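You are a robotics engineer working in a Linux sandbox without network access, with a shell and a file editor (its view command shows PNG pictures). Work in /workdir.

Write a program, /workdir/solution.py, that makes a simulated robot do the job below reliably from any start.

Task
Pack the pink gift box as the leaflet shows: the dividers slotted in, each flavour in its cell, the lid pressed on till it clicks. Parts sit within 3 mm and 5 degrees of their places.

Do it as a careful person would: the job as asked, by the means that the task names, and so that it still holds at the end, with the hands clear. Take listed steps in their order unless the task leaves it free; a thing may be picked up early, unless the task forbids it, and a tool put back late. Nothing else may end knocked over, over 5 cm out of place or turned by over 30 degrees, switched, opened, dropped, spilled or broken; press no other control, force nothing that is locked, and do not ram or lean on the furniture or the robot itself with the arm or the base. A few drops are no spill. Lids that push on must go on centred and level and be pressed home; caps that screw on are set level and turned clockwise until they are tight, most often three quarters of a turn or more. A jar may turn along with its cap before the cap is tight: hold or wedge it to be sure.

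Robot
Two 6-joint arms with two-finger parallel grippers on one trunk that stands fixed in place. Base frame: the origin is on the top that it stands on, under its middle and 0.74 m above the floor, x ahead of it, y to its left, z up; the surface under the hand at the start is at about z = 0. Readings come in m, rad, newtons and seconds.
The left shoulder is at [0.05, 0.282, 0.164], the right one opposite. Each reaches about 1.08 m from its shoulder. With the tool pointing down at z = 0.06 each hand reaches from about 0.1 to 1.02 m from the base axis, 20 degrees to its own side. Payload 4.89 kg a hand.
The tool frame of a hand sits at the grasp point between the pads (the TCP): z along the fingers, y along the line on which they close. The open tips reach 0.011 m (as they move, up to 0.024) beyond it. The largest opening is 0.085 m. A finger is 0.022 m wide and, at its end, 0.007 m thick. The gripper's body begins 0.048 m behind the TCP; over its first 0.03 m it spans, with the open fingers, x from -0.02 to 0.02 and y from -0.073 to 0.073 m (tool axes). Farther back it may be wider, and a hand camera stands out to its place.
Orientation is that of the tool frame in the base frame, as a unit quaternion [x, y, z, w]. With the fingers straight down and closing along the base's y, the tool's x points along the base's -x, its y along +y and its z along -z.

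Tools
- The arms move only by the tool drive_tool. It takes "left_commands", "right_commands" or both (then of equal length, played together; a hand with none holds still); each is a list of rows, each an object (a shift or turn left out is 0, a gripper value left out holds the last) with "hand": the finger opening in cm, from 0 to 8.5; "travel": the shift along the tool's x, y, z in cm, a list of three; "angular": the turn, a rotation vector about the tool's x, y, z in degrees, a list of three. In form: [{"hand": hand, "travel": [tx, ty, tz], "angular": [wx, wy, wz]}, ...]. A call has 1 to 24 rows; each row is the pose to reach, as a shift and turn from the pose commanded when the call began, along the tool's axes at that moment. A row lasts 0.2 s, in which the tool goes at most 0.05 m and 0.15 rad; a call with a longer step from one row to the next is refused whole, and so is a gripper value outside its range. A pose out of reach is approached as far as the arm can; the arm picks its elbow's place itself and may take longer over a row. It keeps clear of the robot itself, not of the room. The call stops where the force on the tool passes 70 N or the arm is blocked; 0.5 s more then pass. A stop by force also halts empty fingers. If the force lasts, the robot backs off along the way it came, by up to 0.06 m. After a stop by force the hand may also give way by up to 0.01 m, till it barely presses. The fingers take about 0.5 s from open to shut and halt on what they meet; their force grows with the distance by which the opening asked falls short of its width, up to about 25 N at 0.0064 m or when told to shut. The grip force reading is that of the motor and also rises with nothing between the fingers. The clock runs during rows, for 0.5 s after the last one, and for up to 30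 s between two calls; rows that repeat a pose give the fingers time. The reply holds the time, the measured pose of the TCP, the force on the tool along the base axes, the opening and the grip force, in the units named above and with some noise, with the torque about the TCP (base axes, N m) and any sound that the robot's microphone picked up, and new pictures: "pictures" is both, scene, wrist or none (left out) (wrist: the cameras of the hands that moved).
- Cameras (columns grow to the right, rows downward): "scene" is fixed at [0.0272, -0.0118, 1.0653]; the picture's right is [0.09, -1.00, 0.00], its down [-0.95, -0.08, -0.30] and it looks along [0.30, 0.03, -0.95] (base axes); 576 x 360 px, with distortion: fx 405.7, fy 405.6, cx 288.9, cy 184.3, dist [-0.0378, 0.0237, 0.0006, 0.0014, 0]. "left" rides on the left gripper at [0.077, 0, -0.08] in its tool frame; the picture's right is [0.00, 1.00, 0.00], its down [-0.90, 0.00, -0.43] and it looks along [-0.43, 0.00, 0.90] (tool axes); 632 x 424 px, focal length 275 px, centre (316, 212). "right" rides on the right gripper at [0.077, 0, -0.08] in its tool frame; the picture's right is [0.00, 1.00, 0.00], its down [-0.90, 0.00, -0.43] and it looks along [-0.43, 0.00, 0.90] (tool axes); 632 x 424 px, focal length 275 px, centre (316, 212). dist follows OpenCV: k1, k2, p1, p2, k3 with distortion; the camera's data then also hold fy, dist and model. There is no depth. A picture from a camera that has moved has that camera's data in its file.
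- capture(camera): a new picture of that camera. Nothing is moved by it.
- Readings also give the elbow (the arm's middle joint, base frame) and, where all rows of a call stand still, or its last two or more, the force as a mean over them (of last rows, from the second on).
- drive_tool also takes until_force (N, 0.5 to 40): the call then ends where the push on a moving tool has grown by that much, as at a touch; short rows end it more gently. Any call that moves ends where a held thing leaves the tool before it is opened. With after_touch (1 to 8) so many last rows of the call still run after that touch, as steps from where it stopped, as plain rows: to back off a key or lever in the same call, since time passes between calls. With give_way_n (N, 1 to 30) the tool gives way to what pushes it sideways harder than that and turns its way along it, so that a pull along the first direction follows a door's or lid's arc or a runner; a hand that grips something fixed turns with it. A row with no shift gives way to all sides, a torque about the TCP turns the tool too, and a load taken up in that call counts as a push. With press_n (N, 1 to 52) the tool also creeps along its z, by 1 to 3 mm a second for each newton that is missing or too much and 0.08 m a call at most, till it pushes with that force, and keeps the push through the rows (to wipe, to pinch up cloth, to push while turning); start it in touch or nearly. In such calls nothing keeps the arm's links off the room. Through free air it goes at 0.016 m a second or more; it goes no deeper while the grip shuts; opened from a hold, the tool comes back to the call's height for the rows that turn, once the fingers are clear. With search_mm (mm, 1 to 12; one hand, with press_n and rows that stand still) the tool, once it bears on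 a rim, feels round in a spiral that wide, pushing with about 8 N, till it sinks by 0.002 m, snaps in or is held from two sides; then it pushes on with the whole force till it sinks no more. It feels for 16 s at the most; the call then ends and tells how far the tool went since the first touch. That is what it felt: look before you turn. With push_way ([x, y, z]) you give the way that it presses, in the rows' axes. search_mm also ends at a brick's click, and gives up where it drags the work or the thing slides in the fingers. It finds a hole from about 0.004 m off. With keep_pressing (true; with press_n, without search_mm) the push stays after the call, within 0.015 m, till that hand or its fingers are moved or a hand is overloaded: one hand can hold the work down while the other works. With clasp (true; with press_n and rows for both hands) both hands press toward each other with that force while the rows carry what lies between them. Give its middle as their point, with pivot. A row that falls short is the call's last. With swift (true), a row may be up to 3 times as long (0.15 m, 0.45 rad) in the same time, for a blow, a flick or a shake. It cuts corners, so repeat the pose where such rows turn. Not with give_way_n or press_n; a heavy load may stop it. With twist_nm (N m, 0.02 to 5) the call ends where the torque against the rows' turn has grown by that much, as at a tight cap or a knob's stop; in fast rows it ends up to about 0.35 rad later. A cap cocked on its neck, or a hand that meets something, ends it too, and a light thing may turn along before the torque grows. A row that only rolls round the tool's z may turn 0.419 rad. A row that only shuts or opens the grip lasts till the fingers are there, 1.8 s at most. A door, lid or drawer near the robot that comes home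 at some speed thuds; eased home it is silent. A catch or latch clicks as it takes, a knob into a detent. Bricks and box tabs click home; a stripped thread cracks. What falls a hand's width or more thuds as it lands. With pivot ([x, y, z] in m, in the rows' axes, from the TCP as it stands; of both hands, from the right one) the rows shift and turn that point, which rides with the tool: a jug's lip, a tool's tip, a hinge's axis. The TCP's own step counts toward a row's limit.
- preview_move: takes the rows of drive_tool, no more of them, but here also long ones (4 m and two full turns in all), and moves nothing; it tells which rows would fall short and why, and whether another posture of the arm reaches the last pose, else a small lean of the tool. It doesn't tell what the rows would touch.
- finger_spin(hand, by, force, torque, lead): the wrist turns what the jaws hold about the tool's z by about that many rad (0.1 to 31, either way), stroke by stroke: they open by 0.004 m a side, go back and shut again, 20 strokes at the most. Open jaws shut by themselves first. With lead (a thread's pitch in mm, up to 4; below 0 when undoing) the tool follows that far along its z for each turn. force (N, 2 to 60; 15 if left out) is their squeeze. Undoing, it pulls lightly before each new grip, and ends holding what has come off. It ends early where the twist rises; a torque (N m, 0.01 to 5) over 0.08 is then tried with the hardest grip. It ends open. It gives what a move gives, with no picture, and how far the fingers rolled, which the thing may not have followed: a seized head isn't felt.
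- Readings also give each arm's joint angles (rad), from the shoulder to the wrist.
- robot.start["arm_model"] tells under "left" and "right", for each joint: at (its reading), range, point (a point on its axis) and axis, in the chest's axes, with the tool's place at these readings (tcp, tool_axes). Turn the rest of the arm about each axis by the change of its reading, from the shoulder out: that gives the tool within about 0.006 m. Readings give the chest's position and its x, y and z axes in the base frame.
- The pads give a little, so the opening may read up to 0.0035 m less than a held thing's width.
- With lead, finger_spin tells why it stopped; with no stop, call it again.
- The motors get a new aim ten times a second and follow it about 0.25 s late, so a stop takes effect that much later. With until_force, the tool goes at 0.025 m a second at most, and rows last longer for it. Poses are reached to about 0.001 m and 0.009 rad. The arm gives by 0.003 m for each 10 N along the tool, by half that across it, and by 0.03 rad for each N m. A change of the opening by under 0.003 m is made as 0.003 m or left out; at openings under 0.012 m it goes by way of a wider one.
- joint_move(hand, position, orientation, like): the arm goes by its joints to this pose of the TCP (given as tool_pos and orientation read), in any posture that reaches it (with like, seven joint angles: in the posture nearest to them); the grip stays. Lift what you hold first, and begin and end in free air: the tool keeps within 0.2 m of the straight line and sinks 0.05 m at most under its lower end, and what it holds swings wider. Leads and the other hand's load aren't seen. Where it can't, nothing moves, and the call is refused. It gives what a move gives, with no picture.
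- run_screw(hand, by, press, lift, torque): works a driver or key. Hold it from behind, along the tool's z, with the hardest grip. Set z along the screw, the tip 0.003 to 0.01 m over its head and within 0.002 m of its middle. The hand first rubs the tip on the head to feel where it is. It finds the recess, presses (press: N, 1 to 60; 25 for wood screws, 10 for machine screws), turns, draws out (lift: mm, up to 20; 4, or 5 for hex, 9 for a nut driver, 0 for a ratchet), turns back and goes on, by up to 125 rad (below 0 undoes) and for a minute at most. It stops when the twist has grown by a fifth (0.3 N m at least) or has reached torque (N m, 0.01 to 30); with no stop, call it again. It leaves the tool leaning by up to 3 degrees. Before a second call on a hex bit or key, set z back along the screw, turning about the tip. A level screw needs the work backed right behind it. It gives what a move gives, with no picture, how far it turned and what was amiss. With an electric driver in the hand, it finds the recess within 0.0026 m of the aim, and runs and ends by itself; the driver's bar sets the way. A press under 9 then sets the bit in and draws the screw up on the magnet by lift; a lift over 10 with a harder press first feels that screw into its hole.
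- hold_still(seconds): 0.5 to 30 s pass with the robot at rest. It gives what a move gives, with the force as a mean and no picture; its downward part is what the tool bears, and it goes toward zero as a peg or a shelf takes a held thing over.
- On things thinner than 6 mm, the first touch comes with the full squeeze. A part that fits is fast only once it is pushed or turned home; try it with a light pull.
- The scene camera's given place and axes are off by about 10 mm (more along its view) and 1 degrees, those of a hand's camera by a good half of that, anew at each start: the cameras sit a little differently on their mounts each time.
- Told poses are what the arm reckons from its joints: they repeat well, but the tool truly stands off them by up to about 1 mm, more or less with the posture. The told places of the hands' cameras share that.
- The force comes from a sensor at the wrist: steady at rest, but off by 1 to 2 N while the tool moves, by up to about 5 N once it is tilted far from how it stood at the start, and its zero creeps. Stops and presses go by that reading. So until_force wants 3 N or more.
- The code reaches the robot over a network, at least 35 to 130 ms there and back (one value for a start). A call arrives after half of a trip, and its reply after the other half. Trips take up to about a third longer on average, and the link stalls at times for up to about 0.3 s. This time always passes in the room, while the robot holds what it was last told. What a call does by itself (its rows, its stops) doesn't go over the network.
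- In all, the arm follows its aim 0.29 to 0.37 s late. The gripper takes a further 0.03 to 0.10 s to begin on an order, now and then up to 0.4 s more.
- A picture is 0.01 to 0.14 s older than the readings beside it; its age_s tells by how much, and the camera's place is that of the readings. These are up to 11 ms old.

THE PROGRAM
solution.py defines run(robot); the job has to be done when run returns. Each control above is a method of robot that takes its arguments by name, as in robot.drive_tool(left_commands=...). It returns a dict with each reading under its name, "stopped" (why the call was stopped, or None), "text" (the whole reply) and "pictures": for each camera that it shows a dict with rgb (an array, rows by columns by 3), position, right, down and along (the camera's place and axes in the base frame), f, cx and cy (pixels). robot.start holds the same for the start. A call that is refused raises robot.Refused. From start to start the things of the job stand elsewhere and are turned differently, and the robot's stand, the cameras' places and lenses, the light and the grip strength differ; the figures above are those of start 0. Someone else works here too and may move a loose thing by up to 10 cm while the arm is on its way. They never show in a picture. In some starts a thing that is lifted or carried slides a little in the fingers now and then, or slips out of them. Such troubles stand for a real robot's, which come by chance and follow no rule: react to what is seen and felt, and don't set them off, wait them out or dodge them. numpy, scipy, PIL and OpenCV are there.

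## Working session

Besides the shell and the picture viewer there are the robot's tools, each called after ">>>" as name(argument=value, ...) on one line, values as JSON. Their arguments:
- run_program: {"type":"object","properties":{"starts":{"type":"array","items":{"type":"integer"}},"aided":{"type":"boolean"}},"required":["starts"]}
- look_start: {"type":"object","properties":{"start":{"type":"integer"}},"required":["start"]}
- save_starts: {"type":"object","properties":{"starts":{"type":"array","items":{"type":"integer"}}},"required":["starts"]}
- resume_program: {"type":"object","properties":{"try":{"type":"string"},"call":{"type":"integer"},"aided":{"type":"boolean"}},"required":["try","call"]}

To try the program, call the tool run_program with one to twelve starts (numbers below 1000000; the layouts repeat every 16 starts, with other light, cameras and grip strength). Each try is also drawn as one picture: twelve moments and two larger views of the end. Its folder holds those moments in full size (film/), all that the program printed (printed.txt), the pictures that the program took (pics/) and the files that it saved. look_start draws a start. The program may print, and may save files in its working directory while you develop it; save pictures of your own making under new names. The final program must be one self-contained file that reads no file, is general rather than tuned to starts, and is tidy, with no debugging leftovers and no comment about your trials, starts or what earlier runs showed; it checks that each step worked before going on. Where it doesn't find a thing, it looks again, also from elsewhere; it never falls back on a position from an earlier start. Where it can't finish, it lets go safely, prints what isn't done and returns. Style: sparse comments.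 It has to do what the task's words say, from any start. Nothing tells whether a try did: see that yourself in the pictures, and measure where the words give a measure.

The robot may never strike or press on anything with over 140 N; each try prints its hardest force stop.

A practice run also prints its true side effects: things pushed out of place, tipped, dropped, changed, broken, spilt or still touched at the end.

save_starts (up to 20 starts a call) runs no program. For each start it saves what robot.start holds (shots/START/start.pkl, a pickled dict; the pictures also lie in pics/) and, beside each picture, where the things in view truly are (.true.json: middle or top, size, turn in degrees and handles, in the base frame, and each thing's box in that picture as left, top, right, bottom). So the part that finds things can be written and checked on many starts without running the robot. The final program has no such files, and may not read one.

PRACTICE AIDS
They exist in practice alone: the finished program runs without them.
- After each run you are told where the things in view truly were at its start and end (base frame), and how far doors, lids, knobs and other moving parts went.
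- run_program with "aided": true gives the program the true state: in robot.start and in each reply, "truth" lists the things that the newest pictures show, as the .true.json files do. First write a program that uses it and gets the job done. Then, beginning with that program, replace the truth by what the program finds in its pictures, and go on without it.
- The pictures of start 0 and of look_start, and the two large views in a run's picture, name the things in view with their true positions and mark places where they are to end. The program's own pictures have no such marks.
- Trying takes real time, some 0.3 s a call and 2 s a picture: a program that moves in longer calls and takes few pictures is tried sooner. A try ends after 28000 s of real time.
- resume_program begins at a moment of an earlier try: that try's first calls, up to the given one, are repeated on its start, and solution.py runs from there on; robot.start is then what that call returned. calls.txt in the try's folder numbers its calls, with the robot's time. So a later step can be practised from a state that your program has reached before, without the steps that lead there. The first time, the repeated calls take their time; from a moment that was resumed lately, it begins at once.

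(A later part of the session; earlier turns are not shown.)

```bash
cd /workdir && cat src/c_find.py
```

```text
# ---------------------------------------------------------------- finding

CELL = 0.002


def plan_view(pictures, evidence, height, middle, radius):
    """The pictures' mean evidence on a level square; rows run along y and columns along x."""
    steps = np.arange(-round(radius / CELL), round(radius / CELL) + 1) * CELL
    points = np.stack(np.broadcast_arrays(middle[0] + steps, middle[1] + steps[:, None], height), -1)
    total, count = np.zeros((2, len(steps), len(steps)), np.float32)
    for picture in pictures:
        pixels = picture.project(points)
        seen = sample(picture.open_view(), pixels) > 0.99
        total += seen * sample(evidence(picture), pixels)
        count += seen
    return np.where(count > 0, total / np.maximum(count, 1), np.nan)


def evidence_for(stuff):
    return Picture.brightness if stuff == "white" else lambda picture: picture.colour(stuff)


def bar_score(view, length, width):
    """How well a solid bar along the columns stands out at each cell; the view holds evidence and where it is known."""
    third, across = round(length / 3 / CELL), round((width / 2 + 0.005) / CELL)
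    core, strip = (cv2.blur(view, (third | 1, rows | 1)) for rows in (round(0.7 * width / CELL), 3))
    known = (core[..., 1] > 0.5) & (strip[..., 1] > 0.5)
    core, strip = (mean[..., 0] / np.maximum(mean[..., 1], 0.01) for mean in (core, strip))
    ridge = known * (core - np.maximum(np.roll(strip, across, 0), np.roll(strip, -across, 0)))
    parts = np.array([np.roll(ridge, third * k, 1) for k in range(-2, 3)])
    return (parts[1:4].min(0) + parts[1:4].mean(0) - np.maximum(parts[::4].max(0), 0)) / 2


def rim_score(view, length, width):
    steps = np.abs(np.arange(-50, 51) * CELL)
    beyond = np.maximum(steps - length / 2, steps[:, None] - width / 2)
    rim, around = np.abs(beyond + 0.007) < 0.004, np.abs(beyond - 0.011) < 0.004
    return cv2.filter2D(view[..., 0], -1, (rim / rim.sum() - around / around.sum()).astype(np.float32))


def bars(plan, middle, length, width, most, scoring=bar_score):
    """The places (x, y, yaw) where the plan view best shows an oblong of this size."""
    view, centre = np.dstack([np.nan_to_num(plan), np.isfinite(plan)]).astype(np.float32), (len(plan) - 1) / 2
    peaks = []
    for yaw in np.linspace(0, np.pi, 36, endpoint=False):
        warp = cv2.getRotationMatrix2D((centre, centre), np.degrees(yaw), 1)
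        score = scoring(cv2.warpAffine(view, warp, plan.shape), length, width)
        for row, column in np.argwhere((score > 0.05) & (score == cv2.dilate(score, np.ones((9, 15))))):
            place = middle[:2] + spin(Z, yaw)[:2, :2] @ [column - centre, row - centre] * CELL
            peaks.append((score[row, column], *place, yaw))
    best = []
    for peak in sorted(peaks, reverse=True):
        if len(best) < most and all(np.hypot(peak[1] - other[1], peak[2] - other[2]) > max(0.025, length / 4) for other in best):
            best.append(peak)
    bars.last = best  #DBG
    return [peak[1:] for peak in best]


def is_lying(frame):
    return bool(abs(frame[2, 1]) > 0.6)


def likeness(shape, frame, pictures, covers=no_covers):
    """How well the colours inside the shape's outline agree with it; a lying cracker hides its filling."""
    shares = {}
    for picture in pictures:
        pixels, stuff = picture.faces(shape, frame, picture.open_view(covers(picture)))
        for name in set(stuff) - set(FLAVOURS if is_lying(frame) else shape.unchecked):
            shares.setdefault(name, []).extend(sample(picture.colour(name), pixels[stuff == name]).ravel())
    return min((np.mean(values) for values in shares.values()), default=0.0)


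def match(shape, frame, pictures, slack, covers=no_covers):
    """How sure it is, from 0 to 1, that the shape is near the frame, and its fitted frame."""
    frame, quality = fit(shape, frame, pictures, slack, covers=covers)
    match.last = quality, likeness(shape, frame, pictures, covers)  #DBG
    return quality * ramp(likeness(shape, frame, pictures, covers), 0.15, 0.6), frame


def best_match(shape, starts, pictures, slack, covers=no_covers):
    """The best match from several starts, with a leaning to the first."""
    found = [match(shape, start, pictures, slack, covers) for start in starts]
    return max(found, key=lambda item: item[0] - np.dot(gap(item[1], starts[0]), (6, 0.1)))


def is_askew(frame):
    return np.abs(frame[2, :3]).max() < 0.997 or frame[2, 3] > 0.014


def match_loose(kind, frame, pictures, along=(0,), askew=False):
    """Matches a part that rests somewhere, from starts shifted along it."""
    shape, slack = SHAPES[kind], (0.01, 0.01, 0.004, 0.01, 0.05, 0.1)
    if askew:
        slack = 0.01, 0.01, 0.01, 0.15, 0.15, 0.15
    elif kind == "lid":
        slack = 0.01, 0.01, 0, 0, 0, 0.1
    elif is_lying(frame):
        slack = 0.01, 0.002, 0.01, 0.02, 0.1, 0.02
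    elif kind in FLAVOURS:
        shape, slack = shape.above(0.02), (0.01, 0.01, 0.003, 0.01, 0.01, 0.1)
    sure, frame = best_match(shape, [frame @ shift(step) for step in along], pictures, slack)
    return sure, shift(z=-min(0, frame[2, 3], *apply(frame, shape.corners)[:, 2])) @ frame


def match_face(frame, pictures):
    """Matches a lying cracker, in the plane where the mottling of its upper face agrees between two pictures."""
    side, steps = np.sign(frame[2, 1]), np.linspace(-0.018, 0.018, 24)
    shape = Shape([biscuit(side)])
    face = shift(*shape.middle + side * shape.size[1] / 2 * Y)
    grid = np.stack(np.broadcast_arrays(steps, 0.0, steps[:, None]), -1)
    mottling = [picture.rgb[..., 1] - cv2.GaussianBlur(picture.rgb[..., 1], (0, 0), 6) for picture in pictures]

    def plane(change):
        return frame @ face @ nudge(np.array([0, change[0], 0, change[1], 0, change[2]]))

    def agreement(change):
        first, second = (sample(image, picture.project(apply(plane(change), grid))).ravel()
                         for image, picture in zip(mottling, pictures))
        return unit(first - first.mean()) @ unit(second - second.mean())

    best = max(itertools.product(np.linspace(-0.02, 0.02, 17), *[np.linspace(-0.4, 0.4, 5)] * 2), key=agreement)
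    for scale in 0.6 ** np.arange(7):
        best = max(best + scale * np.array(list(itertools.product((0, -1, 1), repeat=3))) * (0.0015, 0.12, 0.12), key=agreement)
    match_face.last = agreement(best)  #DBG
    starts = [plane(best) @ shift(x, 0, z) @ inverse(face) for x, z in itertools.product((0, -0.008, 0.008), repeat=2)]
    sure, fitted = best_match(shape, starts, pictures, (0.01, 0, 0.01, 0, 0.1, 0))
    colours = [sample(picture.rgb, picture.project(apply(fitted @ face, grid))) for picture in pictures]
    hue = np.median(cv2.cvtColor(np.vstack(colours), cv2.COLOR_RGB2HSV)[..., 0])
    return min(1, 1.3 * sure) * ramp(agreement(best), 0.4, 0.7) * ramp(hue, RACK_HUE, RACK_HUE + 3), fitted


def middle_of(kind, frame):
    return apply(frame, SHAPES[kind].middle)


def overlap(kind, a, b):
    """Whether two frames would put parts of this kind into each other."""
    spine = apply(inverse(a) @ b, np.linspace(-0.5, 0.5, 9)[:, None] * X * BULK[kind] + SHAPES[kind].middle)
    return (np.abs(spine - SHAPES[kind].middle) < np.add(BULK[kind], 0.016) / 2).all(1).any()


def find(kind, pictures, middle, radius, lying=False):
    """The likeliest frames of parts of this kind, as (sureness, frame), the best first."""
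    shape = SHAPES[kind]
    length, thick = shape.size[:2]
    if lying:
        stuff, width, height = shape.stuff[0], shape.top, thick
        rests = [turn(Z, flip) @ shift(0, width / 2, thick / 2) @ turn(X, np.pi / 2) for flip in (0, np.pi)]
    else:
        foot = 0.008 if kind in FLAVOURS else 0
        stuff, width, height = shape.stuff[-2], 0.012 if foot else thick, shape.top + foot
        rests = [shift(z=foot)]
    places = bars(plan_view(pictures, evidence_for(stuff), height, middle, radius), middle, length, width, 8)
    found = [match_loose(kind, upright((x, y, 0), yaw) @ rest, pictures) for x, y, yaw in places for rest in rests]
    return distinct(kind, found)


def find_tumbled(kind, pictures, middle, radius):
    """Like find, for a part that may have come to rest aslant or on top of something."""
    shape, found = SHAPES[kind], []
    length, thick, tall = shape.size
    for roll, lift in itertools.product(np.linspace(0, np.pi / 2, 1 if kind == "lid" else 5), (0.004, 0.022, 0.042)):
        width, height = np.abs(spin(X, roll)[1:, 1:]) @ (thick, tall)
        level = lift + shape.top - tall + height / 2
        if roll:
            evidence, seen_at = Picture.baked if kind in FLAVOURS else evidence_for(kind), level + thick / 2
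        else:
            evidence, seen_at, width = evidence_for(shape.stuff[-2]), level + tall / 2, min(thick, 0.012)
        rolls = {roll, -roll} | ({np.pi - roll, roll - np.pi} if roll > 1 and kind not in FLAVOURS else set())
        pitches = (0, 0.03 / length, -0.03 / length) if roll in (0, np.pi / 2) else (0,)
        for x, y, yaw in bars(plan_view(pictures, evidence, seen_at, middle, radius), middle, length, width, 3):
            for pitch, rolled in itertools.product(pitches, rolls):
                start = upright((x, y, level), yaw) @ turn(Y, pitch) @ turn(X, rolled) @ shift(*-shape.middle)
                found.append(match_loose(kind, start, pictures, askew=True))
    found = [match_loose(kind, frame, pictures, askew=True) for _, frame in ranked(found)[:30]]
    return distinct(kind, [(0.92 * sure, frame) for sure, frame in found])


def ranked(found):
    return sorted(found, key=lambda item: -item[0])


def distinct(kind, found):
    best = []
    for sure, frame in ranked(found):
        if not any(overlap(kind, frame, other) for _, other in best):
            best.append((sure, frame))
    return best


def find_leaflet(pictures):
    """The frame of the leaflet's foot (x along it, z up its face) and its width, from its print seen twice."""
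    finder, marks = cv2.SIFT_create(1200), []
    for picture in pictures:
        grey = np.clip(picture.rgb.mean(2) * 190, 0, 255).astype(np.uint8)
        spots, traits = finder.detectAndCompute(grey, picture.open_view().astype(np.uint8))
        if len(spots) > 1:
            marks.append((picture.camera[:3, 3], unit(picture.rays(np.array([spot.pt for spot in spots]))), traits))
    points = [np.zeros((0, 3))]
    for (eye_a, rays_a, traits_a), (eye_b, rays_b, traits_b) in itertools.combinations(marks, 2):
        pairs = np.array([(first.queryIdx, first.trainIdx) for first, second in cv2.BFMatcher().knnMatch(traits_a, traits_b, 2)
                          if first.distance < 0.8 * second.distance], int).reshape(-1, 2)
        a, b = rays_a[pairs[:, 0]], rays_b[pairs[:, 1]]
        across = np.cross(a, b)
        on_a, on_b = (eye + ray * (np.sum(np.cross(eye_b - eye_a, other) * across, 1) / (norm(across) ** 2 + 1e-9))[:, None]
                      for eye, ray, other in ((eye_a, a, b), (eye_b, b, a)))
        points.append(on_a[(norm(on_a - on_b) < 0.003) & (norm(across) > 0.12) & (on_a[:, 2] > 0.02) & (on_a[:, 2] < 0.28)])
    points = np.vstack(points)
    best = np.zeros((0, 3)), None
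    for three in points[np.random.default_rng(0).integers(len(points), size=(1500, 3))] if len(points) else ():
        normal = unit(np.cross(three[1] - three[0], three[2] - three[0]))
        on = points[np.abs((points - three[0]) @ normal) < 0.004]
        if 0.2 < abs(normal[2]) < 0.8 and np.sum(on[:, 2] > 0.075) > np.sum(best[0][:, 2] > 0.075):
            best = on, normal * np.sign(normal[2])
    on, normal = best
    find_leaflet.last = len(on), np.sum(on[:, 2] > 0.075), len(points)  #DBG
    if np.sum(on[:, 2] > 0.075) < 8:
        return None
    along = unit(np.cross(Z, normal))
    up = np.cross(normal, along)
    ends = np.percentile(on[on[:, 2] > 0.075] @ along, [1, 99])
    foot = on.mean(0) - up * on[:, 2].mean() / up[2] + along * (ends.mean() - on.mean(0) @ along)
    return pose(foot, np.c_[along, -normal, up]), ends[1] - ends[0]
```

```bash
cd /workdir && cat src/d_arm.py
```

```text
# ---------------------------------------------------------------- arms

UPPER_ARM, FOREARM, WRIST, HAND = 0.425, 0.392, 0.1, 0.242
SHOULDER_OFFSET, WRIST_OFFSET = 0.138, 0.134
TUCKED = 0.45
NO_LOAD = np.zeros((0, 4))


def block(frame, half, radius=0.0):
    return inverse(frame), np.asarray(half, float), radius


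def capsule(a, b, radius):
    a, b = np.asarray(a, float), np.asarray(b, float)
    along = unit(b - a)
    across = unit(np.cross(along, [0.3, 0.5, 0.8]))
    return block(pose((a + b) / 2, np.c_[along, across, np.cross(along, across)]), (norm(b - a) / 2, 0, 0), radius)


def distance(points, obstacle):
    into, half, radius = obstacle
    over = np.abs(apply(into, points)) - half
    return norm(np.maximum(over, 0)) + np.minimum(over.max(-1), 0) - radius


MAST = [capsule((0, 0, -0.02), (0, 0, 0.03), 0.046),
        block(shift(-0.02, 0, 0.1), (0.075, 0.022, 0.012), 0.004),
        capsule((0, 0, 0.08), (-0.25, 0, 0.8), 0.022)]


def hand_spheres(opening):
    """Fingers, linkage, palm and camera as spheres (x, y, z, radius) in the tool frame."""
    half, reach = opening / 2, finger_reach(opening)
    balls = [(0, 0, -0.085, 0.04), (0, 0, -0.13, 0.043), (0, 0, -0.17, 0.043),
             (0.055, 0, -0.105, 0.018), (0.082, 0.008, -0.09, 0.02), (0.082, -0.008, -0.09, 0.02)]
    for side in (-1, 1):
        balls += [(x, side * (half + 0.0038), reach - z, 0.004) for x in (-0.0075, 0, 0.0075) for z in (0.004, 0.012)]
        balls += [(x, side * (half + 0.007), reach - 0.028, 0.008) for x in (-0.005, 0.005)]
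        balls += [(0, side * (half + 0.012), reach - 0.052, 0.016), (0, side * (0.042 + 0.3 * half), -0.075, 0.02)]
    return np.array(balls)


def finger_reach(opening):
    """How far the finger tips stand out beyond the grasp point."""
    return 0.0243 - 0.0133 * (max(opening - 0.01, 0) / 0.075) ** 2.2


class Arm:
    def __init__(self, robot, side):
        self.robot, self.side = robot, side
        self.sign = 1 if side == "left" else -1
        model = robot.start["arm_model"][side]
        self.base = np.array(model["point"][0]) + robot.start["chest position"]
        self.limits = np.abs(np.array(model["range"])[[0, 3, 6], 1]) - 0.05
        self.lens, self.calibrated = np.eye(4), False
        self.load, self.heard = NO_LOAD, ""
        self.bias = np.zeros(3), np.eye(3)
        self.read(robot.start)
        self.mount = inverse(self.tool) @ told_camera(robot.start["pictures"][side])
        self.aim, self.grip = self.tool.copy(), min(self.opening, 0.085)

    def read(self, reply):
        self.reply = reply
        self.told = pose(reply[self.side + "_tool_pos"], Rotation.from_quat(reply[self.side + "_orientation"]).as_matrix())
        self.tool = pose(self.told[:3, 3] + self.bias[0], self.bias[1] @ self.told[:3, :3])
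        self.opening = reply[self.side + "_opening"]
        self.force = np.array(reply.get(self.side + "_mean force", reply[self.side + "_force"]))

    def call(self, control, path, **options):
        try:
            return control(**{self.side + "_commands": self.rows(path)}, **options)
        except self.robot.Refused as refusal:
            raise Trouble(f"the robot refused a move: {refusal}") from None

    def look(self):
        """Takes a picture and ties the pose readings to the camera's."""
        picture = Picture(self, self.robot.capture(camera=self.side)["pictures"][self.side], self.opening)
        self.tool, self.aim = picture.tool, picture.tool
        self.bias = self.tool[:3, 3] - self.told[:3, 3], self.tool[:3, :3] @ self.told[:3, :3].T
        return picture

    def wrist_axes(self, position, along):
        offset = position - HAND * along - self.base
        radius = np.maximum(np.hypot(offset[:, 0], offset[:, 1]), WRIST_OFFSET)
        heading = np.arctan2(offset[:, 1], offset[:, 0]) + self.sign * np.arcsin(WRIST_OFFSET / radius)
        ahead = np.stack([np.cos(heading), np.sin(heading), 0 * heading], 1)
        inward = self.sign * np.cross(ahead, Z)
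        return heading, ahead, inward, self.sign * unit(np.cross(inward, along))

    def posture(self, tools):
        """Links as (end, end, radius), the last joint's angle, and whether the joints allow each pose."""
        position, along = tools[:, :3, 3], tools[:, :3, 2]
        heading, ahead, inward, knuckle = self.wrist_axes(position, along)
        hub = position - HAND * along
        wrist = hub - WRIST * knuckle
        forward, rise = np.sum((wrist - self.base) * ahead, 1), wrist[:, 2] - self.base[2]
        cosine = (forward ** 2 + rise ** 2 - UPPER_ARM ** 2 - FOREARM ** 2) / (2 * UPPER_ARM * FOREARM)
        bend = np.arccos(np.clip(cosine, -1, 1))
        lean = np.arctan2(forward, rise) - np.arctan2(FOREARM * np.sin(bend), UPPER_ARM + FOREARM * np.cos(bend))
        elbow = self.base + UPPER_ARM * (np.sin(lean)[:, None] * ahead + np.cos(lean)[:, None] * Z)
        roll = np.arctan2(np.sum(tools[:, :3, 1] * knuckle, 1), -np.sum(tools[:, :3, 0] * knuckle, 1))
        allowed = ((np.abs(np.stack([heading, bend, roll], 1)) < self.limits).all(1) & (bend > 0.2)
                   & (np.abs(np.sum(along * inward, 1)) < 0.93) & (norm((hub - self.base)[:, :2]) > WRIST_OFFSET + 0.02))
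        base = self.base + 0 * hub
        links = [(base - 0.16 * Z, base + 0.02 * Z, 0.064),
                 (base + 0.04 * inward, base + 0.15 * inward, 0.08),
                 (base + SHOULDER_OFFSET * inward, elbow + SHOULDER_OFFSET * inward, 0.052),
                 (elbow + 0.02 * inward, elbow + 0.15 * inward, 0.057),
                 (elbow, wrist - WRIST_OFFSET * inward, 0.04),
                 (wrist - 0.145 * inward, wrist, 0.042),
                 (wrist - 0.01 * knuckle, hub + 0.01 * knuckle, 0.042),
                 (hub - 0.02 * along, hub + 0.09 * along, 0.042)]
        return links, roll, allowed

    def rolled(self, position, along, roll):
        """Tool poses with a given angle of the last joint."""
        knuckle = self.wrist_axes(position, along)[3]
        across = -knuckle * np.cos(roll)[:, None] - np.cross(along, knuckle) * np.sin(roll)[:, None]
        tools = np.tile(np.eye(4), (len(position), 1, 1))
        tools[:, :3] = np.stack([across, np.cross(along, across), along, position], 2)
        return tools

    def as_obstacles(self, tool=None):
        tool = self.aim if tool is None else tool
        links = [capsule(a[0], b[0], radius) for a, b, radius in self.posture(tool[None])[0]]
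        return links + [block(tool @ shift(*ball[:3]), (0, 0, 0), ball[3]) for ball in hand_spheres(self.grip)]

    def clearance(self, tools, obstacles, opening=None, load=None):
        """Least distance to the obstacles and to the arm's own links for each pose; -1 where it is out of reach."""
        tools = np.asarray(tools)
        links, _, allowed = self.posture(tools)
        balls = np.vstack([hand_spheres(self.grip if opening is None else opening), self.load if load is None else load])
        hand = np.einsum("nij,kj->nki", tools[:, :3, :3], balls[:, :3]) + tools[:, None, :3, 3]
        shares = np.linspace(0, 1, 8)[None, :, None]
        chain = [a[:, None] + shares * (b - a)[:, None] for a, b, _ in links[2:]]
        points = np.concatenate(chain + [hand], 1)
        radii = np.r_[np.repeat([link[2] for link in links[2:]], 8), balls[:, 3]]
        least = np.where(allowed, 1.0, -1.0)
        for obstacle in obstacles:
            least = np.minimum(least, (distance(points, obstacle) - radii).min(1))
        for (a, b, radius), first in zip(links[:3] + links[4:5], (32, 32, 32, 48)):
            along, offset = (b - a)[:, None], points[:, first:] - a[:, None]
            share = np.clip(np.sum(offset * along, 2) / np.sum(along * along, 2), 0, 1)
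            least = np.minimum(least, (norm(offset - share[..., None] * along) - radius - radii[first:]).min(1))
        return least

    def sweep(self, a, b):
        """Poses from a to b, along a line or an arc about the arm's base, that keep the last joint in range."""
        ends = np.array([a, b])
        rolls = self.posture(ends)[1]
        share = np.linspace(0, 1, 3 + int(max(gap(a, b)[0] / 0.02, abs(rolls[1] - rolls[0]) / 0.1, gap(a, b)[1] / 0.1)))
        mix = np.c_[1 - share, share]
        position = mix @ ends[:, :3, 3]
        offset = ends[:, :3, 3] - self.base
        bearing = np.arctan2(offset[:, 1], offset[:, 0])
        if abs(bearing[1] - bearing[0]) > 1.0:
            around = np.c_[np.cos(mix @ bearing), np.sin(mix @ bearing)]
            position[:, :2] = self.base[:2] + (mix @ norm(offset[:, :2]))[:, None] * around
        return self.rolled(position, unit(mix @ ends[:, :3, 2]), mix @ rolls)

    def routes(self, goal, obstacles):
        """Clear paths to the goal, the plainest first."""
        start = self.aim
        ends = np.array([start, goal])
        start_room, goal_room = self.clearance(ends, obstacles)
        if goal_room < 0:
            return
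        rolls = self.posture(ends)[1]

        def stop(position, share):
            along = unit((1 - share) * start[:3, 2] + share * goal[:3, 2])
            return self.rolled(np.array([position]), along[None], np.array([rolls @ [1 - share, share]]))[0]

        def raised(tool, height):
            return shift(z=max(0, height - tool[2, 3])) @ tool

        def drawn_in(tool, share):
            offset = (tool[:3, 3] - self.base) * (1, 1, 0)
            return stop(tool[:3, 3] - offset * max(0, 1 - TUCKED / norm(offset)), share)

        def options():
            yield []
            top = max(start[2, 3], goal[2, 3])
            for height in (top, top + 0.04, top + 0.1, top + 0.18):
                up, over = raised(start, height), raised(goal, height)
                yield [up, over]
                yield [up, drawn_in(up, 0), drawn_in(over, 1), over]
                yield [up, stop([0.3, (start[1, 3] + goal[1, 3]) / 2, height], 0.5), over]
                yield [up, stop([0.3, start[1, 3], height], 0), stop([0.3, goal[1, 3], height], 1), over]
            chance = np.random.default_rng(0)
            for _ in range(150):
                yield [stop(end[:3, 3] + chance.uniform([-0.15, -0.15, 0], [0.2, 0.15, 0.2]), share)
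                       for end, share in ((start, chance.uniform(0, 0.4)), (goal, chance.uniform(0.6, 1)))]

        for stops in options():
            stops = [start, *stops, goal]
            path = np.concatenate([self.sweep(a, b) for a, b in zip(stops, stops[1:])])
            wanted = np.minimum(0.018, np.minimum(start_room + 0.2 * norm(path[:, :3, 3] - start[:3, 3]),
                                                  goal_room + 0.2 * norm(path[:, :3, 3] - goal[:3, 3]))) - 0.002
            if (self.clearance(path, obstacles) > wanted).all():
                yield path

    def rows(self, path):
        rows, last = [], np.zeros(3)
        for step in inverse(self.aim) @ np.asarray(path):
            short = rotvec(step)
            last = min(short, short - 2 * np.pi * unit(short), key=lambda vector: norm(vector - last))
            rows.append({"hand": 100 * self.grip, "travel": (100 * step[:3, 3]).tolist(), "angular": np.degrees(last).tolist()})
        return rows

    def reaches(self, path):
        """Asks the robot whether it would follow these poses."""
        reply = self.call(self.robot.preview_move, path)
        if any("fall short" in key for key in reply): print("PREVIEW", reply["text"][:220])  #DBG
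        return not any("fall short" in key for key in reply)

    def follow(self, path, pace=1.0, rest=0, **options):
        """Drives through the poses; returns False if the arm stopped or fell short."""
        path = [self.aim, *path]
        costs = [max(far / 0.045, angle / 0.135) / pace for far, angle in map(gap, path, path[1:])]
        marks = np.r_[0, np.cumsum(costs) + 1e-9 * np.arange(1, len(path))]
        places = np.interp(np.linspace(0, marks[-1], 1 + max(1, int(np.ceil(marks[-1]))))[1:], marks, np.arange(len(path)))
        steps = [blend(path[int(at)], path[min(int(at) + 1, len(path) - 1)], at % 1) for at in places]
        steps += steps[-1:] * rest
        while steps:
            now, steps = steps[:21], steps[21:]
            self.read(self.call(self.robot.drive_tool, now, **options))
            self.heard += str(self.reply.get("heard", ""))
            short = self.reply["stopped"] or any("out of reach" in key for key in self.reply)
            self.aim = self.tool.copy() if short else now[-1]
            if short and "as much as was asked" not in str(short): print("STOP", self.reply["stopped"], [v for k, v in self.reply.items() if "out of reach" in k])  #DBG
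            if len(self.load) and ("left the tool" in str(short) or self.opening < self.grip + 0.0015):
                self.load = NO_LOAD
                raise Trouble("it slipped out of the fingers")
            if short:
                return False
        return True

    def move(self, path, pace=1.0, rest=0):
        if not self.follow(path, pace, rest):
            raise Trouble("the hand was stopped on its way")

        if opening != self.grip:
            self.grip = opening
            self.follow([self.aim], rest=1)

    def parked(self, heading):
        """A pose up and out of the other arm's way."""
        bearing = self.sign * (heading - 0.3)
        position = self.base + [TUCKED * np.cos(bearing), TUCKED * np.sin(bearing), 0.26]
        return self.rolled(position[None], -Z[None], np.zeros(1))[0]

    def is_parked(self, heading):
        return bool(gap(self.aim, self.parked(heading))[0] < 0.02)
```

```bash
cd /workdir && sed -n 1,380p src/e_job.py
```

```text
# ---------------------------------------------------------------- grips

# How deep the fingers take a part from above, and how far from its middle they may.
TOP_GRIPS = {"teal": (0.023, (0, 0.036)), "white": (0.023, (0.021, 0.04)), "lid": (0.019, (0,)),
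             **dict.fromkeys(FLAVOURS, (0.0155, (0,)))}
Grip = collections.namedtuple("Grip", "cost tool width")


def top_grips(kind):
    """Ways to hold a part by its faces, fit for setting it in; the tool is given in the part's frame."""
    depth, offsets = TOP_GRIPS[kind]
    width = SHAPES[kind].size[1]
    for offset, lean in itertools.product(offsets, (0, 0.2, -0.2, 0.4, -0.4)):
        tips = pointing_down((-offset, 0, SHAPES[kind].top - depth + 0.011 * abs(lean)), 0, lean)
        yield Grip(0.03 * abs(lean) + 0.02 * (offset != offsets[0]), tips @ shift(z=-finger_reach(width)), width)


def edge_grips(kind):
    """Ways to hold a part that lies on a face."""
    _, thick, width = BULK[kind]
    offsets = () if kind == "lid" else (0,) if kind in FLAVOURS else (0.039, -0.039, 0.01, -0.01, 0)
    for offset, flip, lean in itertools.product(offsets, (0, np.pi), (0, 0.2, -0.2)):
        tips = shift(offset, max(0.0022 - thick / 2, -0.007) + 0.011 * abs(lean), width / 2) @ turn(X, -np.pi / 2)
        tool = tips @ pointing_down((0, 0, 0), flip, lean) @ shift(z=-finger_reach(width))
        yield Grip(0.1 + 0.05 * abs(lean) + 0.01 * (abs(offset) < 0.02), tool, width)


def squeeze(kind, width):
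    """The opening to ask for; a cracker gets about half the full force."""
    return width - 0.0039 if kind in FLAVOURS else 0.0


def let_go(kind, width):
    return width + (0.0068 if kind in FLAVOURS else 0.013)


def is_from_top(hold):
    return abs(hold[2, 1]) < 0.5


def centred(kind, hold):
    """The hold as the closing fingers leave it: square and midway between them."""
    middle, across = SHAPES[kind].middle, hold[:3, np.abs(hold[1, :3]).argmax()]
    square = Rotation.align_vectors([Y * np.sign(across[1])], [across])[0].as_matrix()
    return pose(apply(hold, middle) * (1, 0, 1), square @ hold[:3, :3]) @ shift(*-middle)


def solids(kind, frame):
    length, width, height = BULK[kind]
    if kind == "box":
        return ([block(frame @ shift(side * 0.0768, 0, 0.023), (0.0053, 0.0615, 0.023)) for side in (-1, 1)]
                + [block(frame @ shift(0, side * 0.056, 0.023), (0.082, 0.0055, 0.023)) for side in (-1, 1)])
    body = [block(frame @ shift(z=height / 2), (length / 2, width / 2, height / 2))]
    return body + [block(frame @ shift(z=0.051), (0.03, 0.006, 0.012))] * (kind == "lid")


def load_spheres(kind, hold):
    radius = min(BULK[kind][1] / 2, 0.02)
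    spans = [np.linspace(radius, size - radius, int(np.ceil(size / 0.022))) for size in BULK[kind]]
    points = apply(hold, np.array(list(itertools.product(*spans))) - np.multiply(BULK[kind], (0.5, 0.5, 0)))
    return np.c_[points, np.full(len(points), radius)]


# ---------------------------------------------------------------- the job

TABLE = block(shift(0.3, 0, -0.5), (2, 2, 0.5))
# Room left for whatever stands on the table: low things in the work area, tall ones to its sides.
CLUTTER = [block(shift(0.3, 0, -0.5), (2, 2, 0.572))] + [block(shift(0.6, side), (0.4, 0.42, 0.3)) for side in (-1, 1)]
WORK_MIDDLE, WORK_RADIUS = np.array([0.3, 0.0]), 0.58
NEAR_PARK, FAR_PARK = 0.9, 2.65
HOVER, CARRY = 0.08, 0.095
ON_TABLE = 0.02, 0.02, 0, 0, 0, 0.1
# Small shifts (x, y, yaw) to try when a part stands on the edge of its slot.
FEELERS = np.multiply(sorted(itertools.product((0, 1, -1, 2, -2), (0, 1, -1, 2, -2), (0, 1, -1)),
                             key=lambda step: np.square(step) @ (1, 1.1, 2.5))[1:21], (0.0012, 0.0007, 0.007))


def camera_at(arm, position, yaw, lean=0.3):
    tool = pointing_down((0, 0, 0), yaw, lean)
    return shift(*(position - apply(tool, arm.mount[:3, 3]))) @ tool


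def wall(x):
    return block(shift(x + 1), (1, 2, 2))


def backed(tool, length=HOVER):
    return tool @ shift(z=-length)


class Job:
    def __init__(self, robot):
        self.arms = [Arm(robot, "right"), Arm(robot, "left")]
        self.behind = [block(shift(0.7, 0, 0.14), (0.26, 0.6, 0.14)), wall(0.63)]
        self.box = None
        self.loose = {kind: [] for kind in TOP_GRIPS}
        self.packed = {}
        self.kind = self.held = None
        self.upset, self.missed, self.barred = False, [], []
        self.overview, self.bare = [], None
        self.surveys = self.searches = 0

    # ---- moving

    def other(self, arm):
        return self.arms[arm is self.arms[0]]

    def things(self):
        known = [(kind, frame) for kind, found in self.loose.items() for sure, frame in found if sure > 0.5]
        known += [(kind, self.box @ place) for kind, place in self.packed.values()] + [("box", self.box)]
        return [solid for kind, frame in known for solid in solids(kind, frame)]

    def try_go(self, arm, goal):
        other = self.other(arm)
        obstacles = MAST + self.behind + CLUTTER + other.as_obstacles()
        if len(other.load):
            obstacles += solids(self.held[0], other.aim @ self.held[1])
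        for path in itertools.islice(arm.routes(goal, obstacles), 6):
            if arm.reaches(path[np.linspace(0, len(path) - 1, min(24, len(path))).astype(int)]):
                arm.move(path, rest=1)
                return True
        return False

    def go(self, arm, goal):
        if not self.try_go(arm, goal):
            raise Trouble("there was no clear way for the arm")

    def work_with(self, arm, heading=NEAR_PARK):
        """Parks the other arm."""
        other, self.arm = self.other(arm), arm
        if not other.is_parked(heading) and not self.try_go(other, other.parked(heading)):
            self.go(arm, arm.parked(NEAR_PARK))
            self.go(other, other.parked(heading))

    def rise(self, arm):
        """Lifts the hand and its load over the things on the table."""
        spheres = np.vstack([hand_spheres(arm.grip), arm.load])
        lack = CARRY - (apply(arm.aim, spheres[:, :3])[:, 2] - spheres[:, 3]).min()
        if lack > 0.005:
            start = arm.aim
            first = backed(start, min(lack, 0.025))
            arm.move([first], pace=0.25)
            arm.move([shift(z=lack + start[2, 3] - first[2, 3]) @ first], rest=1)

    def room_at(self, arm, tool, opening, obstacles):
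        """The empty hand's clearance on its way in to a pose; the fingers may come near the things themselves."""
        if arm.clearance([tool], self.things() + [TABLE], opening, NO_LOAD)[0] < 0:
            return -1.0
        return min(0.025, arm.clearance([tool, backed(tool)], MAST + self.behind + obstacles, opening, NO_LOAD).min())

    # ---- looking

    def views(self, arm, tools):
        return [arm.look() for tool in tools if self.try_go(arm, tool)]

    def side_view(self, arm):
        """A picture from a little to one side, for depth."""
        start = arm.aim
        for step in ((0, 0.05), (0, -0.05), (0.05, 0), (-0.05, 0)):
            if self.try_go(arm, start @ shift(*step)):
                return [arm.look()]
        return []

    def views_around(self, point):
        tools = []
        for yaw, side in ((-1.2, -1), (0, 0), (1.2, 1)):
            position = max(point[0] - 0.04, 0.22), point[1] - 0.06 * side, 0.36 if point[0] < 0.35 else 0.44
            tools.append(camera_at(self.arm, position, yaw, 0.0 if self.held else 0.3))
        return self.views(self.arm, tools)

    def survey(self, arm):
        """Pictures of the whole table, from other places each time."""
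        spots = [(0.4, 0.3, 0), (0.32, 0.17, -2.2), (0.3, -0.08, -1.57), (0.36, -0.05, 0)]
        jitter = np.random.default_rng(self.surveys).uniform(-1, 1, (len(spots), 3)) * (0.05, 0.08, 0.6) * (self.surveys > 1)
        self.surveys += 1
        return self.views(arm, [camera_at(arm, (x, arm.sign * y, 0.44), arm.sign * yaw) for x, y, yaw in spots + jitter])

    def guess_box(self, arm, survey):
        """The likeliest place of the box for a camera whose mount is not yet known; it sets the arm's lens to suit."""
        shape, guesses = SHAPES["box"], [(0.0, None, np.eye(4))]
        plan = plan_view(survey, evidence_for("pink"), 0.04, WORK_MIDDLE, WORK_RADIUS)
        starts = [upright((x, y, 0), yaw) for x, y, yaw in bars(plan, WORK_MIDDLE, *shape.size[:2], 5)]
        for start in starts + [self.box] * (self.box is not None):
            arm.lens = np.eye(4)
            box, quality = fit(shape, start, survey, ON_TABLE, (20, 12, 8, 4, 3), calibrate=True)
            if quality > 0.75 and sum(picture.shows(box[:3, 3] + corner) for picture in survey for corner in shape.corners) > 8:
                guesses.append((quality, box, arm.lens))
        _, box, arm.lens = max(guesses, key=lambda guess: guess[0])
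        return box

    def calibrate(self, arm):
        """Finds the box and the leaflet, and from several views of the box how the arm's camera really sits."""
        shape = SHAPES["box"]
        arm.lens, arm.calibrated = np.eye(4), False
        survey = self.survey(arm)
        box = self.guess_box(arm, survey)
        if box is None:
            raise Trouble("the box was not found")
        leaflet = find_leaflet(self.overview + survey)
        print("leaflet", leaflet and (leaflet[0][:3, 3], leaflet[1]), find_leaflet.last)  #DBG
        if leaflet:
            foot, width = leaflet
            self.behind = [block(foot @ shift(0, 0.05, 0.155), (max(0.43 - width / 2, 0.22), 0.055, 0.16)),
                            wall(foot[0, 3] + 0.19)]
        close = []
        turns = [pointing_down((*box[:2, 3], height), yaw_of(box) + quarter * np.pi / 2)
                 for quarter, height in enumerate((0.13, 0.17, 0.13, 0.17))]
        for tool in sorted(turns, key=lambda tool: arm.posture(tool[None])[1][0]):
            aside = unit(np.r_[WORK_MIDDLE - box[:2, 3], 0])
            if any(self.try_go(arm, shift(*(aside + Z) * step) @ tool) for step in (0, 0.03, 0.06)):
                close.append(arm.look())
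        box = fit(shape, box, survey + close, ON_TABLE, (16, 8, 4), calibrate=True)[0]
        arm.calibrated = True
        box = fit(shape, box, survey + close, ON_TABLE, (4, 3, 2), calibrate=True)[0]
        qualities = [fit(shape, box, [picture], [1e-6] * 6, (3,))[1] for picture in close]
        print("calibrated", arm.side, arm.lens[:3, 3] * 1000, np.degrees(rotvec(arm.lens)), np.array(qualities))  #DBG
        if len(close) < 2 or min(qualities) < 0.55 or np.mean(qualities) < 0.8:
            arm.calibrated = False
            raise Trouble("the views of the box do not agree")
        self.box = self.facing(box)
        self.overview += survey

    def facing(self, frame):
        """Keeps the same end of the box in front, for it looks alike both ways round."""
        last = -Y if self.box is None else self.box[:3, 0]
        return frame if frame[:3, 0] @ last > 0 else frame @ turn(Z, np.pi)

    def take_stock(self):
        for arm in self.arms:
            arm.follow([shift(z=max(0, 0.4 - arm.aim[2, 3])) @ arm.aim])
        for attempt, arm in itertools.product(range(5), self.arms[::-1]):
            try:
                if not arm.calibrated:
                    self.work_with(arm, FAR_PARK if attempt % 2 else NEAR_PARK)
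                    self.calibrate(arm)
            except Trouble as trouble:
                print(f"{arm.side} camera: {trouble}")
        if not all(arm.calibrated for arm in self.arms):
            raise Trouble("the box was not found")
        self.note(self.overview)
        bare = plan_view(self.overview, lambda picture: picture.colour("white"), 0.0, WORK_MIDDLE, WORK_RADIUS) > 0.4
        self.bare = (ndimage.distance_transform_edt(bare) - ndimage.distance_transform_edt(~bare)).astype(np.float32) * CELL

    def bare_room(self, points):
        """How far the bare table reaches around the points; below zero where it is taken."""
        return sample(self.bare, (points[:, :2] - WORK_MIDDLE + WORK_RADIUS) / CELL).min()

    def wanted(self, kind):
        return sum(name == kind and step not in self.packed for step, (name, _) in enumerate(STEPS))

    def note(self, pictures, middle=WORK_MIDDLE, radius=WORK_RADIUS):
        """Replaces what is known of the loose parts that the pictures cover within the radius."""
        for kind in filter(self.wanted, self.loose):
            found = find(kind, pictures, middle, radius)
            if kind in ("teal", "white") or kind == self.kind != "lid":
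                found += find(kind, pictures, middle, radius, lying=True)
            if kind == self.kind:
                found += find_tumbled(kind, pictures, middle, radius)
            unseen = [(sure, frame) for sure, frame in self.loose[kind] if norm(frame[:2, 3] - middle[:2]) > radius
                      or sum(picture.shows(middle_of(kind, frame)) for picture in pictures) < 2]
            self.keep(kind, found + unseen)

    def keep(self, kind, found):
        """Lists the likeliest of these as the loose parts of this kind, with one that is in the box's way first."""
        found = distinct(kind, [(sure, frame) for sure, frame in found if sure > 0.25 and self.may_be_loose(kind, frame)])
        found = [(sure if rank < self.wanted(kind) else min(sure, 0.5), frame) for rank, (sure, frame) in enumerate(found)]
        self.loose[kind] = sorted(found, key=lambda item: not (item[0] > 0.5 and self.is_over_box(kind, item[1])))
        print("noted", kind, [(round(sure, 2), frame[:3, 3].round(3).tolist(), "lying" * is_lying(frame)) for sure, frame in self.loose[kind]])  #DBG

    def is_over_box(self, kind, frame):
        return (np.abs(apply(inverse(self.box), middle_of(kind, frame))[:2]) < (0.1, 0.08)).all()

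    def may_be_loose(self, kind, frame):
        middle = middle_of(kind, frame)
        if frame[0, 3] < -0.04 or any(distance(middle, obstacle) < 0.012 for obstacle in self.behind + MAST):
            return False
        others = [solids(name, other)[0] for name, found in self.loose.items() for sure, other in found if name != kind and sure > 0.7]
        if self.upset and kind == self.kind and any(distance(middle, solid) < 0.002 for solid in others):
            return False
        if kind == self.kind and sum(norm((middle - point)[:2]) < 0.045 for point, _ in self.missed) > 2 + self.searches:
            return False
        lifted = middle[2] - SHAPES[kind].middle[2]
        if kind == "lid" and self.is_over_box(kind, frame) and lifted < 0.025:
            return False
        return not any(name == kind and overlap(kind, frame, self.box @ place) and lifted < 0.015
                       for name, place in self.packed.values())

    def covers(self, picture, box):
        """The corners of what hides the box."""
        parts = [(kind, box @ place) for kind, place in self.packed.values() if kind in FLAVOURS]
        if self.held:
            parts.append((self.held[0], picture.tool @ self.held[1]))
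        return [apply(frame, SHAPES[kind].corners) for kind, frame in parts]

    def box_shape(self):
        return SHAPES["box under lid" if self.kind == "lid" else "box"]

    def match_box(self, box, pictures):
        """How sure it is that the box is near this frame, and the fitted frame; a far shift has to fit clearly better."""
        near, far = (fit(self.box_shape(), box, pictures, (0.01, 0.01, 0, 0, 0, 0.1), reaches,
                         lambda picture: self.covers(picture, box)) for reaches in ((3, 3, 2), (8, 5, 3, 2)))
        frame, quality = near if gap(near[0], far[0])[0] > 0.002 and near[1] > far[1] - 0.08 else far
        return quality, frame

    def see_box(self, pictures, least=0.5):
        """Updates the box's place; False if it is not where it was."""
        sure, box = self.match_box(self.box, pictures)
        print("box", round(sure, 2), (box - self.box)[:2, 3] * 1000, np.degrees(yaw_of(inverse(self.box) @ box)).round(2))  #DBG
        if sure > least:
            self.box = box
        return sure > least

    def seek_box(self):
        for attempt in range(4):
            pictures = self.survey(self.arm) if attempt else self.views_around(self.box[:3, 3])
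            plan = plan_view(pictures, evidence_for(self.box_shape().stuff[0]), 0.04, WORK_MIDDLE, WORK_RADIUS)
            starts = [upright((x, y, 0), yaw) for x, y, yaw in bars(plan, WORK_MIDDLE, *BULK["box"][:2], 5, rim_score)]
            found = [self.match_box(self.facing(start), pictures) for start in starts if self.may_be_loose("box", start)]
            sure, box = max(found, key=lambda item: item[0], default=(0, None))
            print("sought box", sure, box is not None and box[:2, 3])  #DBG
            if sure > 0.6:
                self.box = box
                return
        raise Trouble("the box was not found")

    def look_over(self, point):
        """Looks round a point, and brings the box and the loose parts there up to date."""
        self.arm.set_grip(0.085)
        pictures = self.views_around(point)
        if norm(point[:2] - self.box[:2, 3]) < 0.1 and not self.see_box(pictures):
            self.seek_box()
        self.note(pictures, point[:2], 0.2)

    # ---- picking

    def is_barred(self, arm, heading, tool):
        """Whether the robot has turned down a pose like this one."""
        return any(which is arm and heading <= parked and np.all(np.less(gap(tool, other), (0.012, 0.1)))
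                   for which, parked, other in self.barred)

    def ways_in(self, arm, heading, kind, hold, place):
        """The turns of the place that the arm can set the part into, as (clearance, place)."""
        parked = self.other(arm).as_obstacles(self.other(arm).parked(heading))[:8]
        opening, ways = let_go(kind, SHAPES[kind].size[1]), []
        for turned in (place, place @ turn(Z, np.pi)):
            tool = self.box @ turned @ inverse(hold)
            if not self.is_barred(arm, heading, tool):
                ways.append((self.room_at(arm, tool, opening, parked), turned))
        return [way for way in ways if way[0] > 0]

    def plans(self, kind, frame, place):
        """Ways to pick the part, as (arm, the other's heading, the part's frame, grip, opening), the best first."""
        plans = []
        for arm, heading in itertools.product(self.arms, (NEAR_PARK, FAR_PARK)):
            other = self.other(arm)
            parked = other.as_obstacles(other.parked(heading))[:8]
            change = 0.004 * (arm is not self.arm) + 0.002 * (not other.is_parked(heading))
            for same, grip in itertools.product(symmetries(kind), [*top_grips(kind), *edge_grips(kind)]):
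                tool, hold = frame @ same @ grip.tool, inverse(grip.tool)
                if tool[2, 2] > -0.65:
                    continue
                ways = self.ways_in(arm, heading, kind, hold, place) if is_from_top(hold) else [(0.025, place)]
                at_box = max((room for room, _ in ways), default=-0.05)
                lifted = arm.clearance([shift(z=CARRY) @ tool], MAST + parked, grip.width, load_spheres(kind, hold))[0]
                for spare in (0.022, 0.008):
                    opening = grip.width + spare
                    room = min(self.room_at(arm, tool, opening, parked), lifted)
                    risk = 0.05 * sum(norm(tool[:3, 3] - point) < 0.015 and opening > wide - 0.001 for point, wide in self.missed)
                    tips = apply(tool, corners((-0.011, -opening / 2 - 0.007, 0.022), (0.011, opening / 2 + 0.007, 0.022)))
                    if tips[:, 2].min() < 0.026 and not is_from_top(hold):
                        risk += 5 * np.clip(0.005 - self.bare_room(tips), 0, 0.02)
                    if room > 0:
                        cost = grip.cost + change + risk + 0.03 * tool[2, 2] - min(room, at_box) - 0.5 * spare
                        plans.append((cost, arm, heading, frame @ same, grip, opening))
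        return [plan[1:] for plan in sorted(plans, key=lambda plan: plan[0])]

    def approach(self, kind, frame, place):
        """Brings a hand over the part; returns the part's frame as that hand takes it, and the grip."""
        plans = (plan for plan in self.plans(kind, frame, place) if not self.is_barred(*plan[:2], plan[2] @ plan[3].tool))
```

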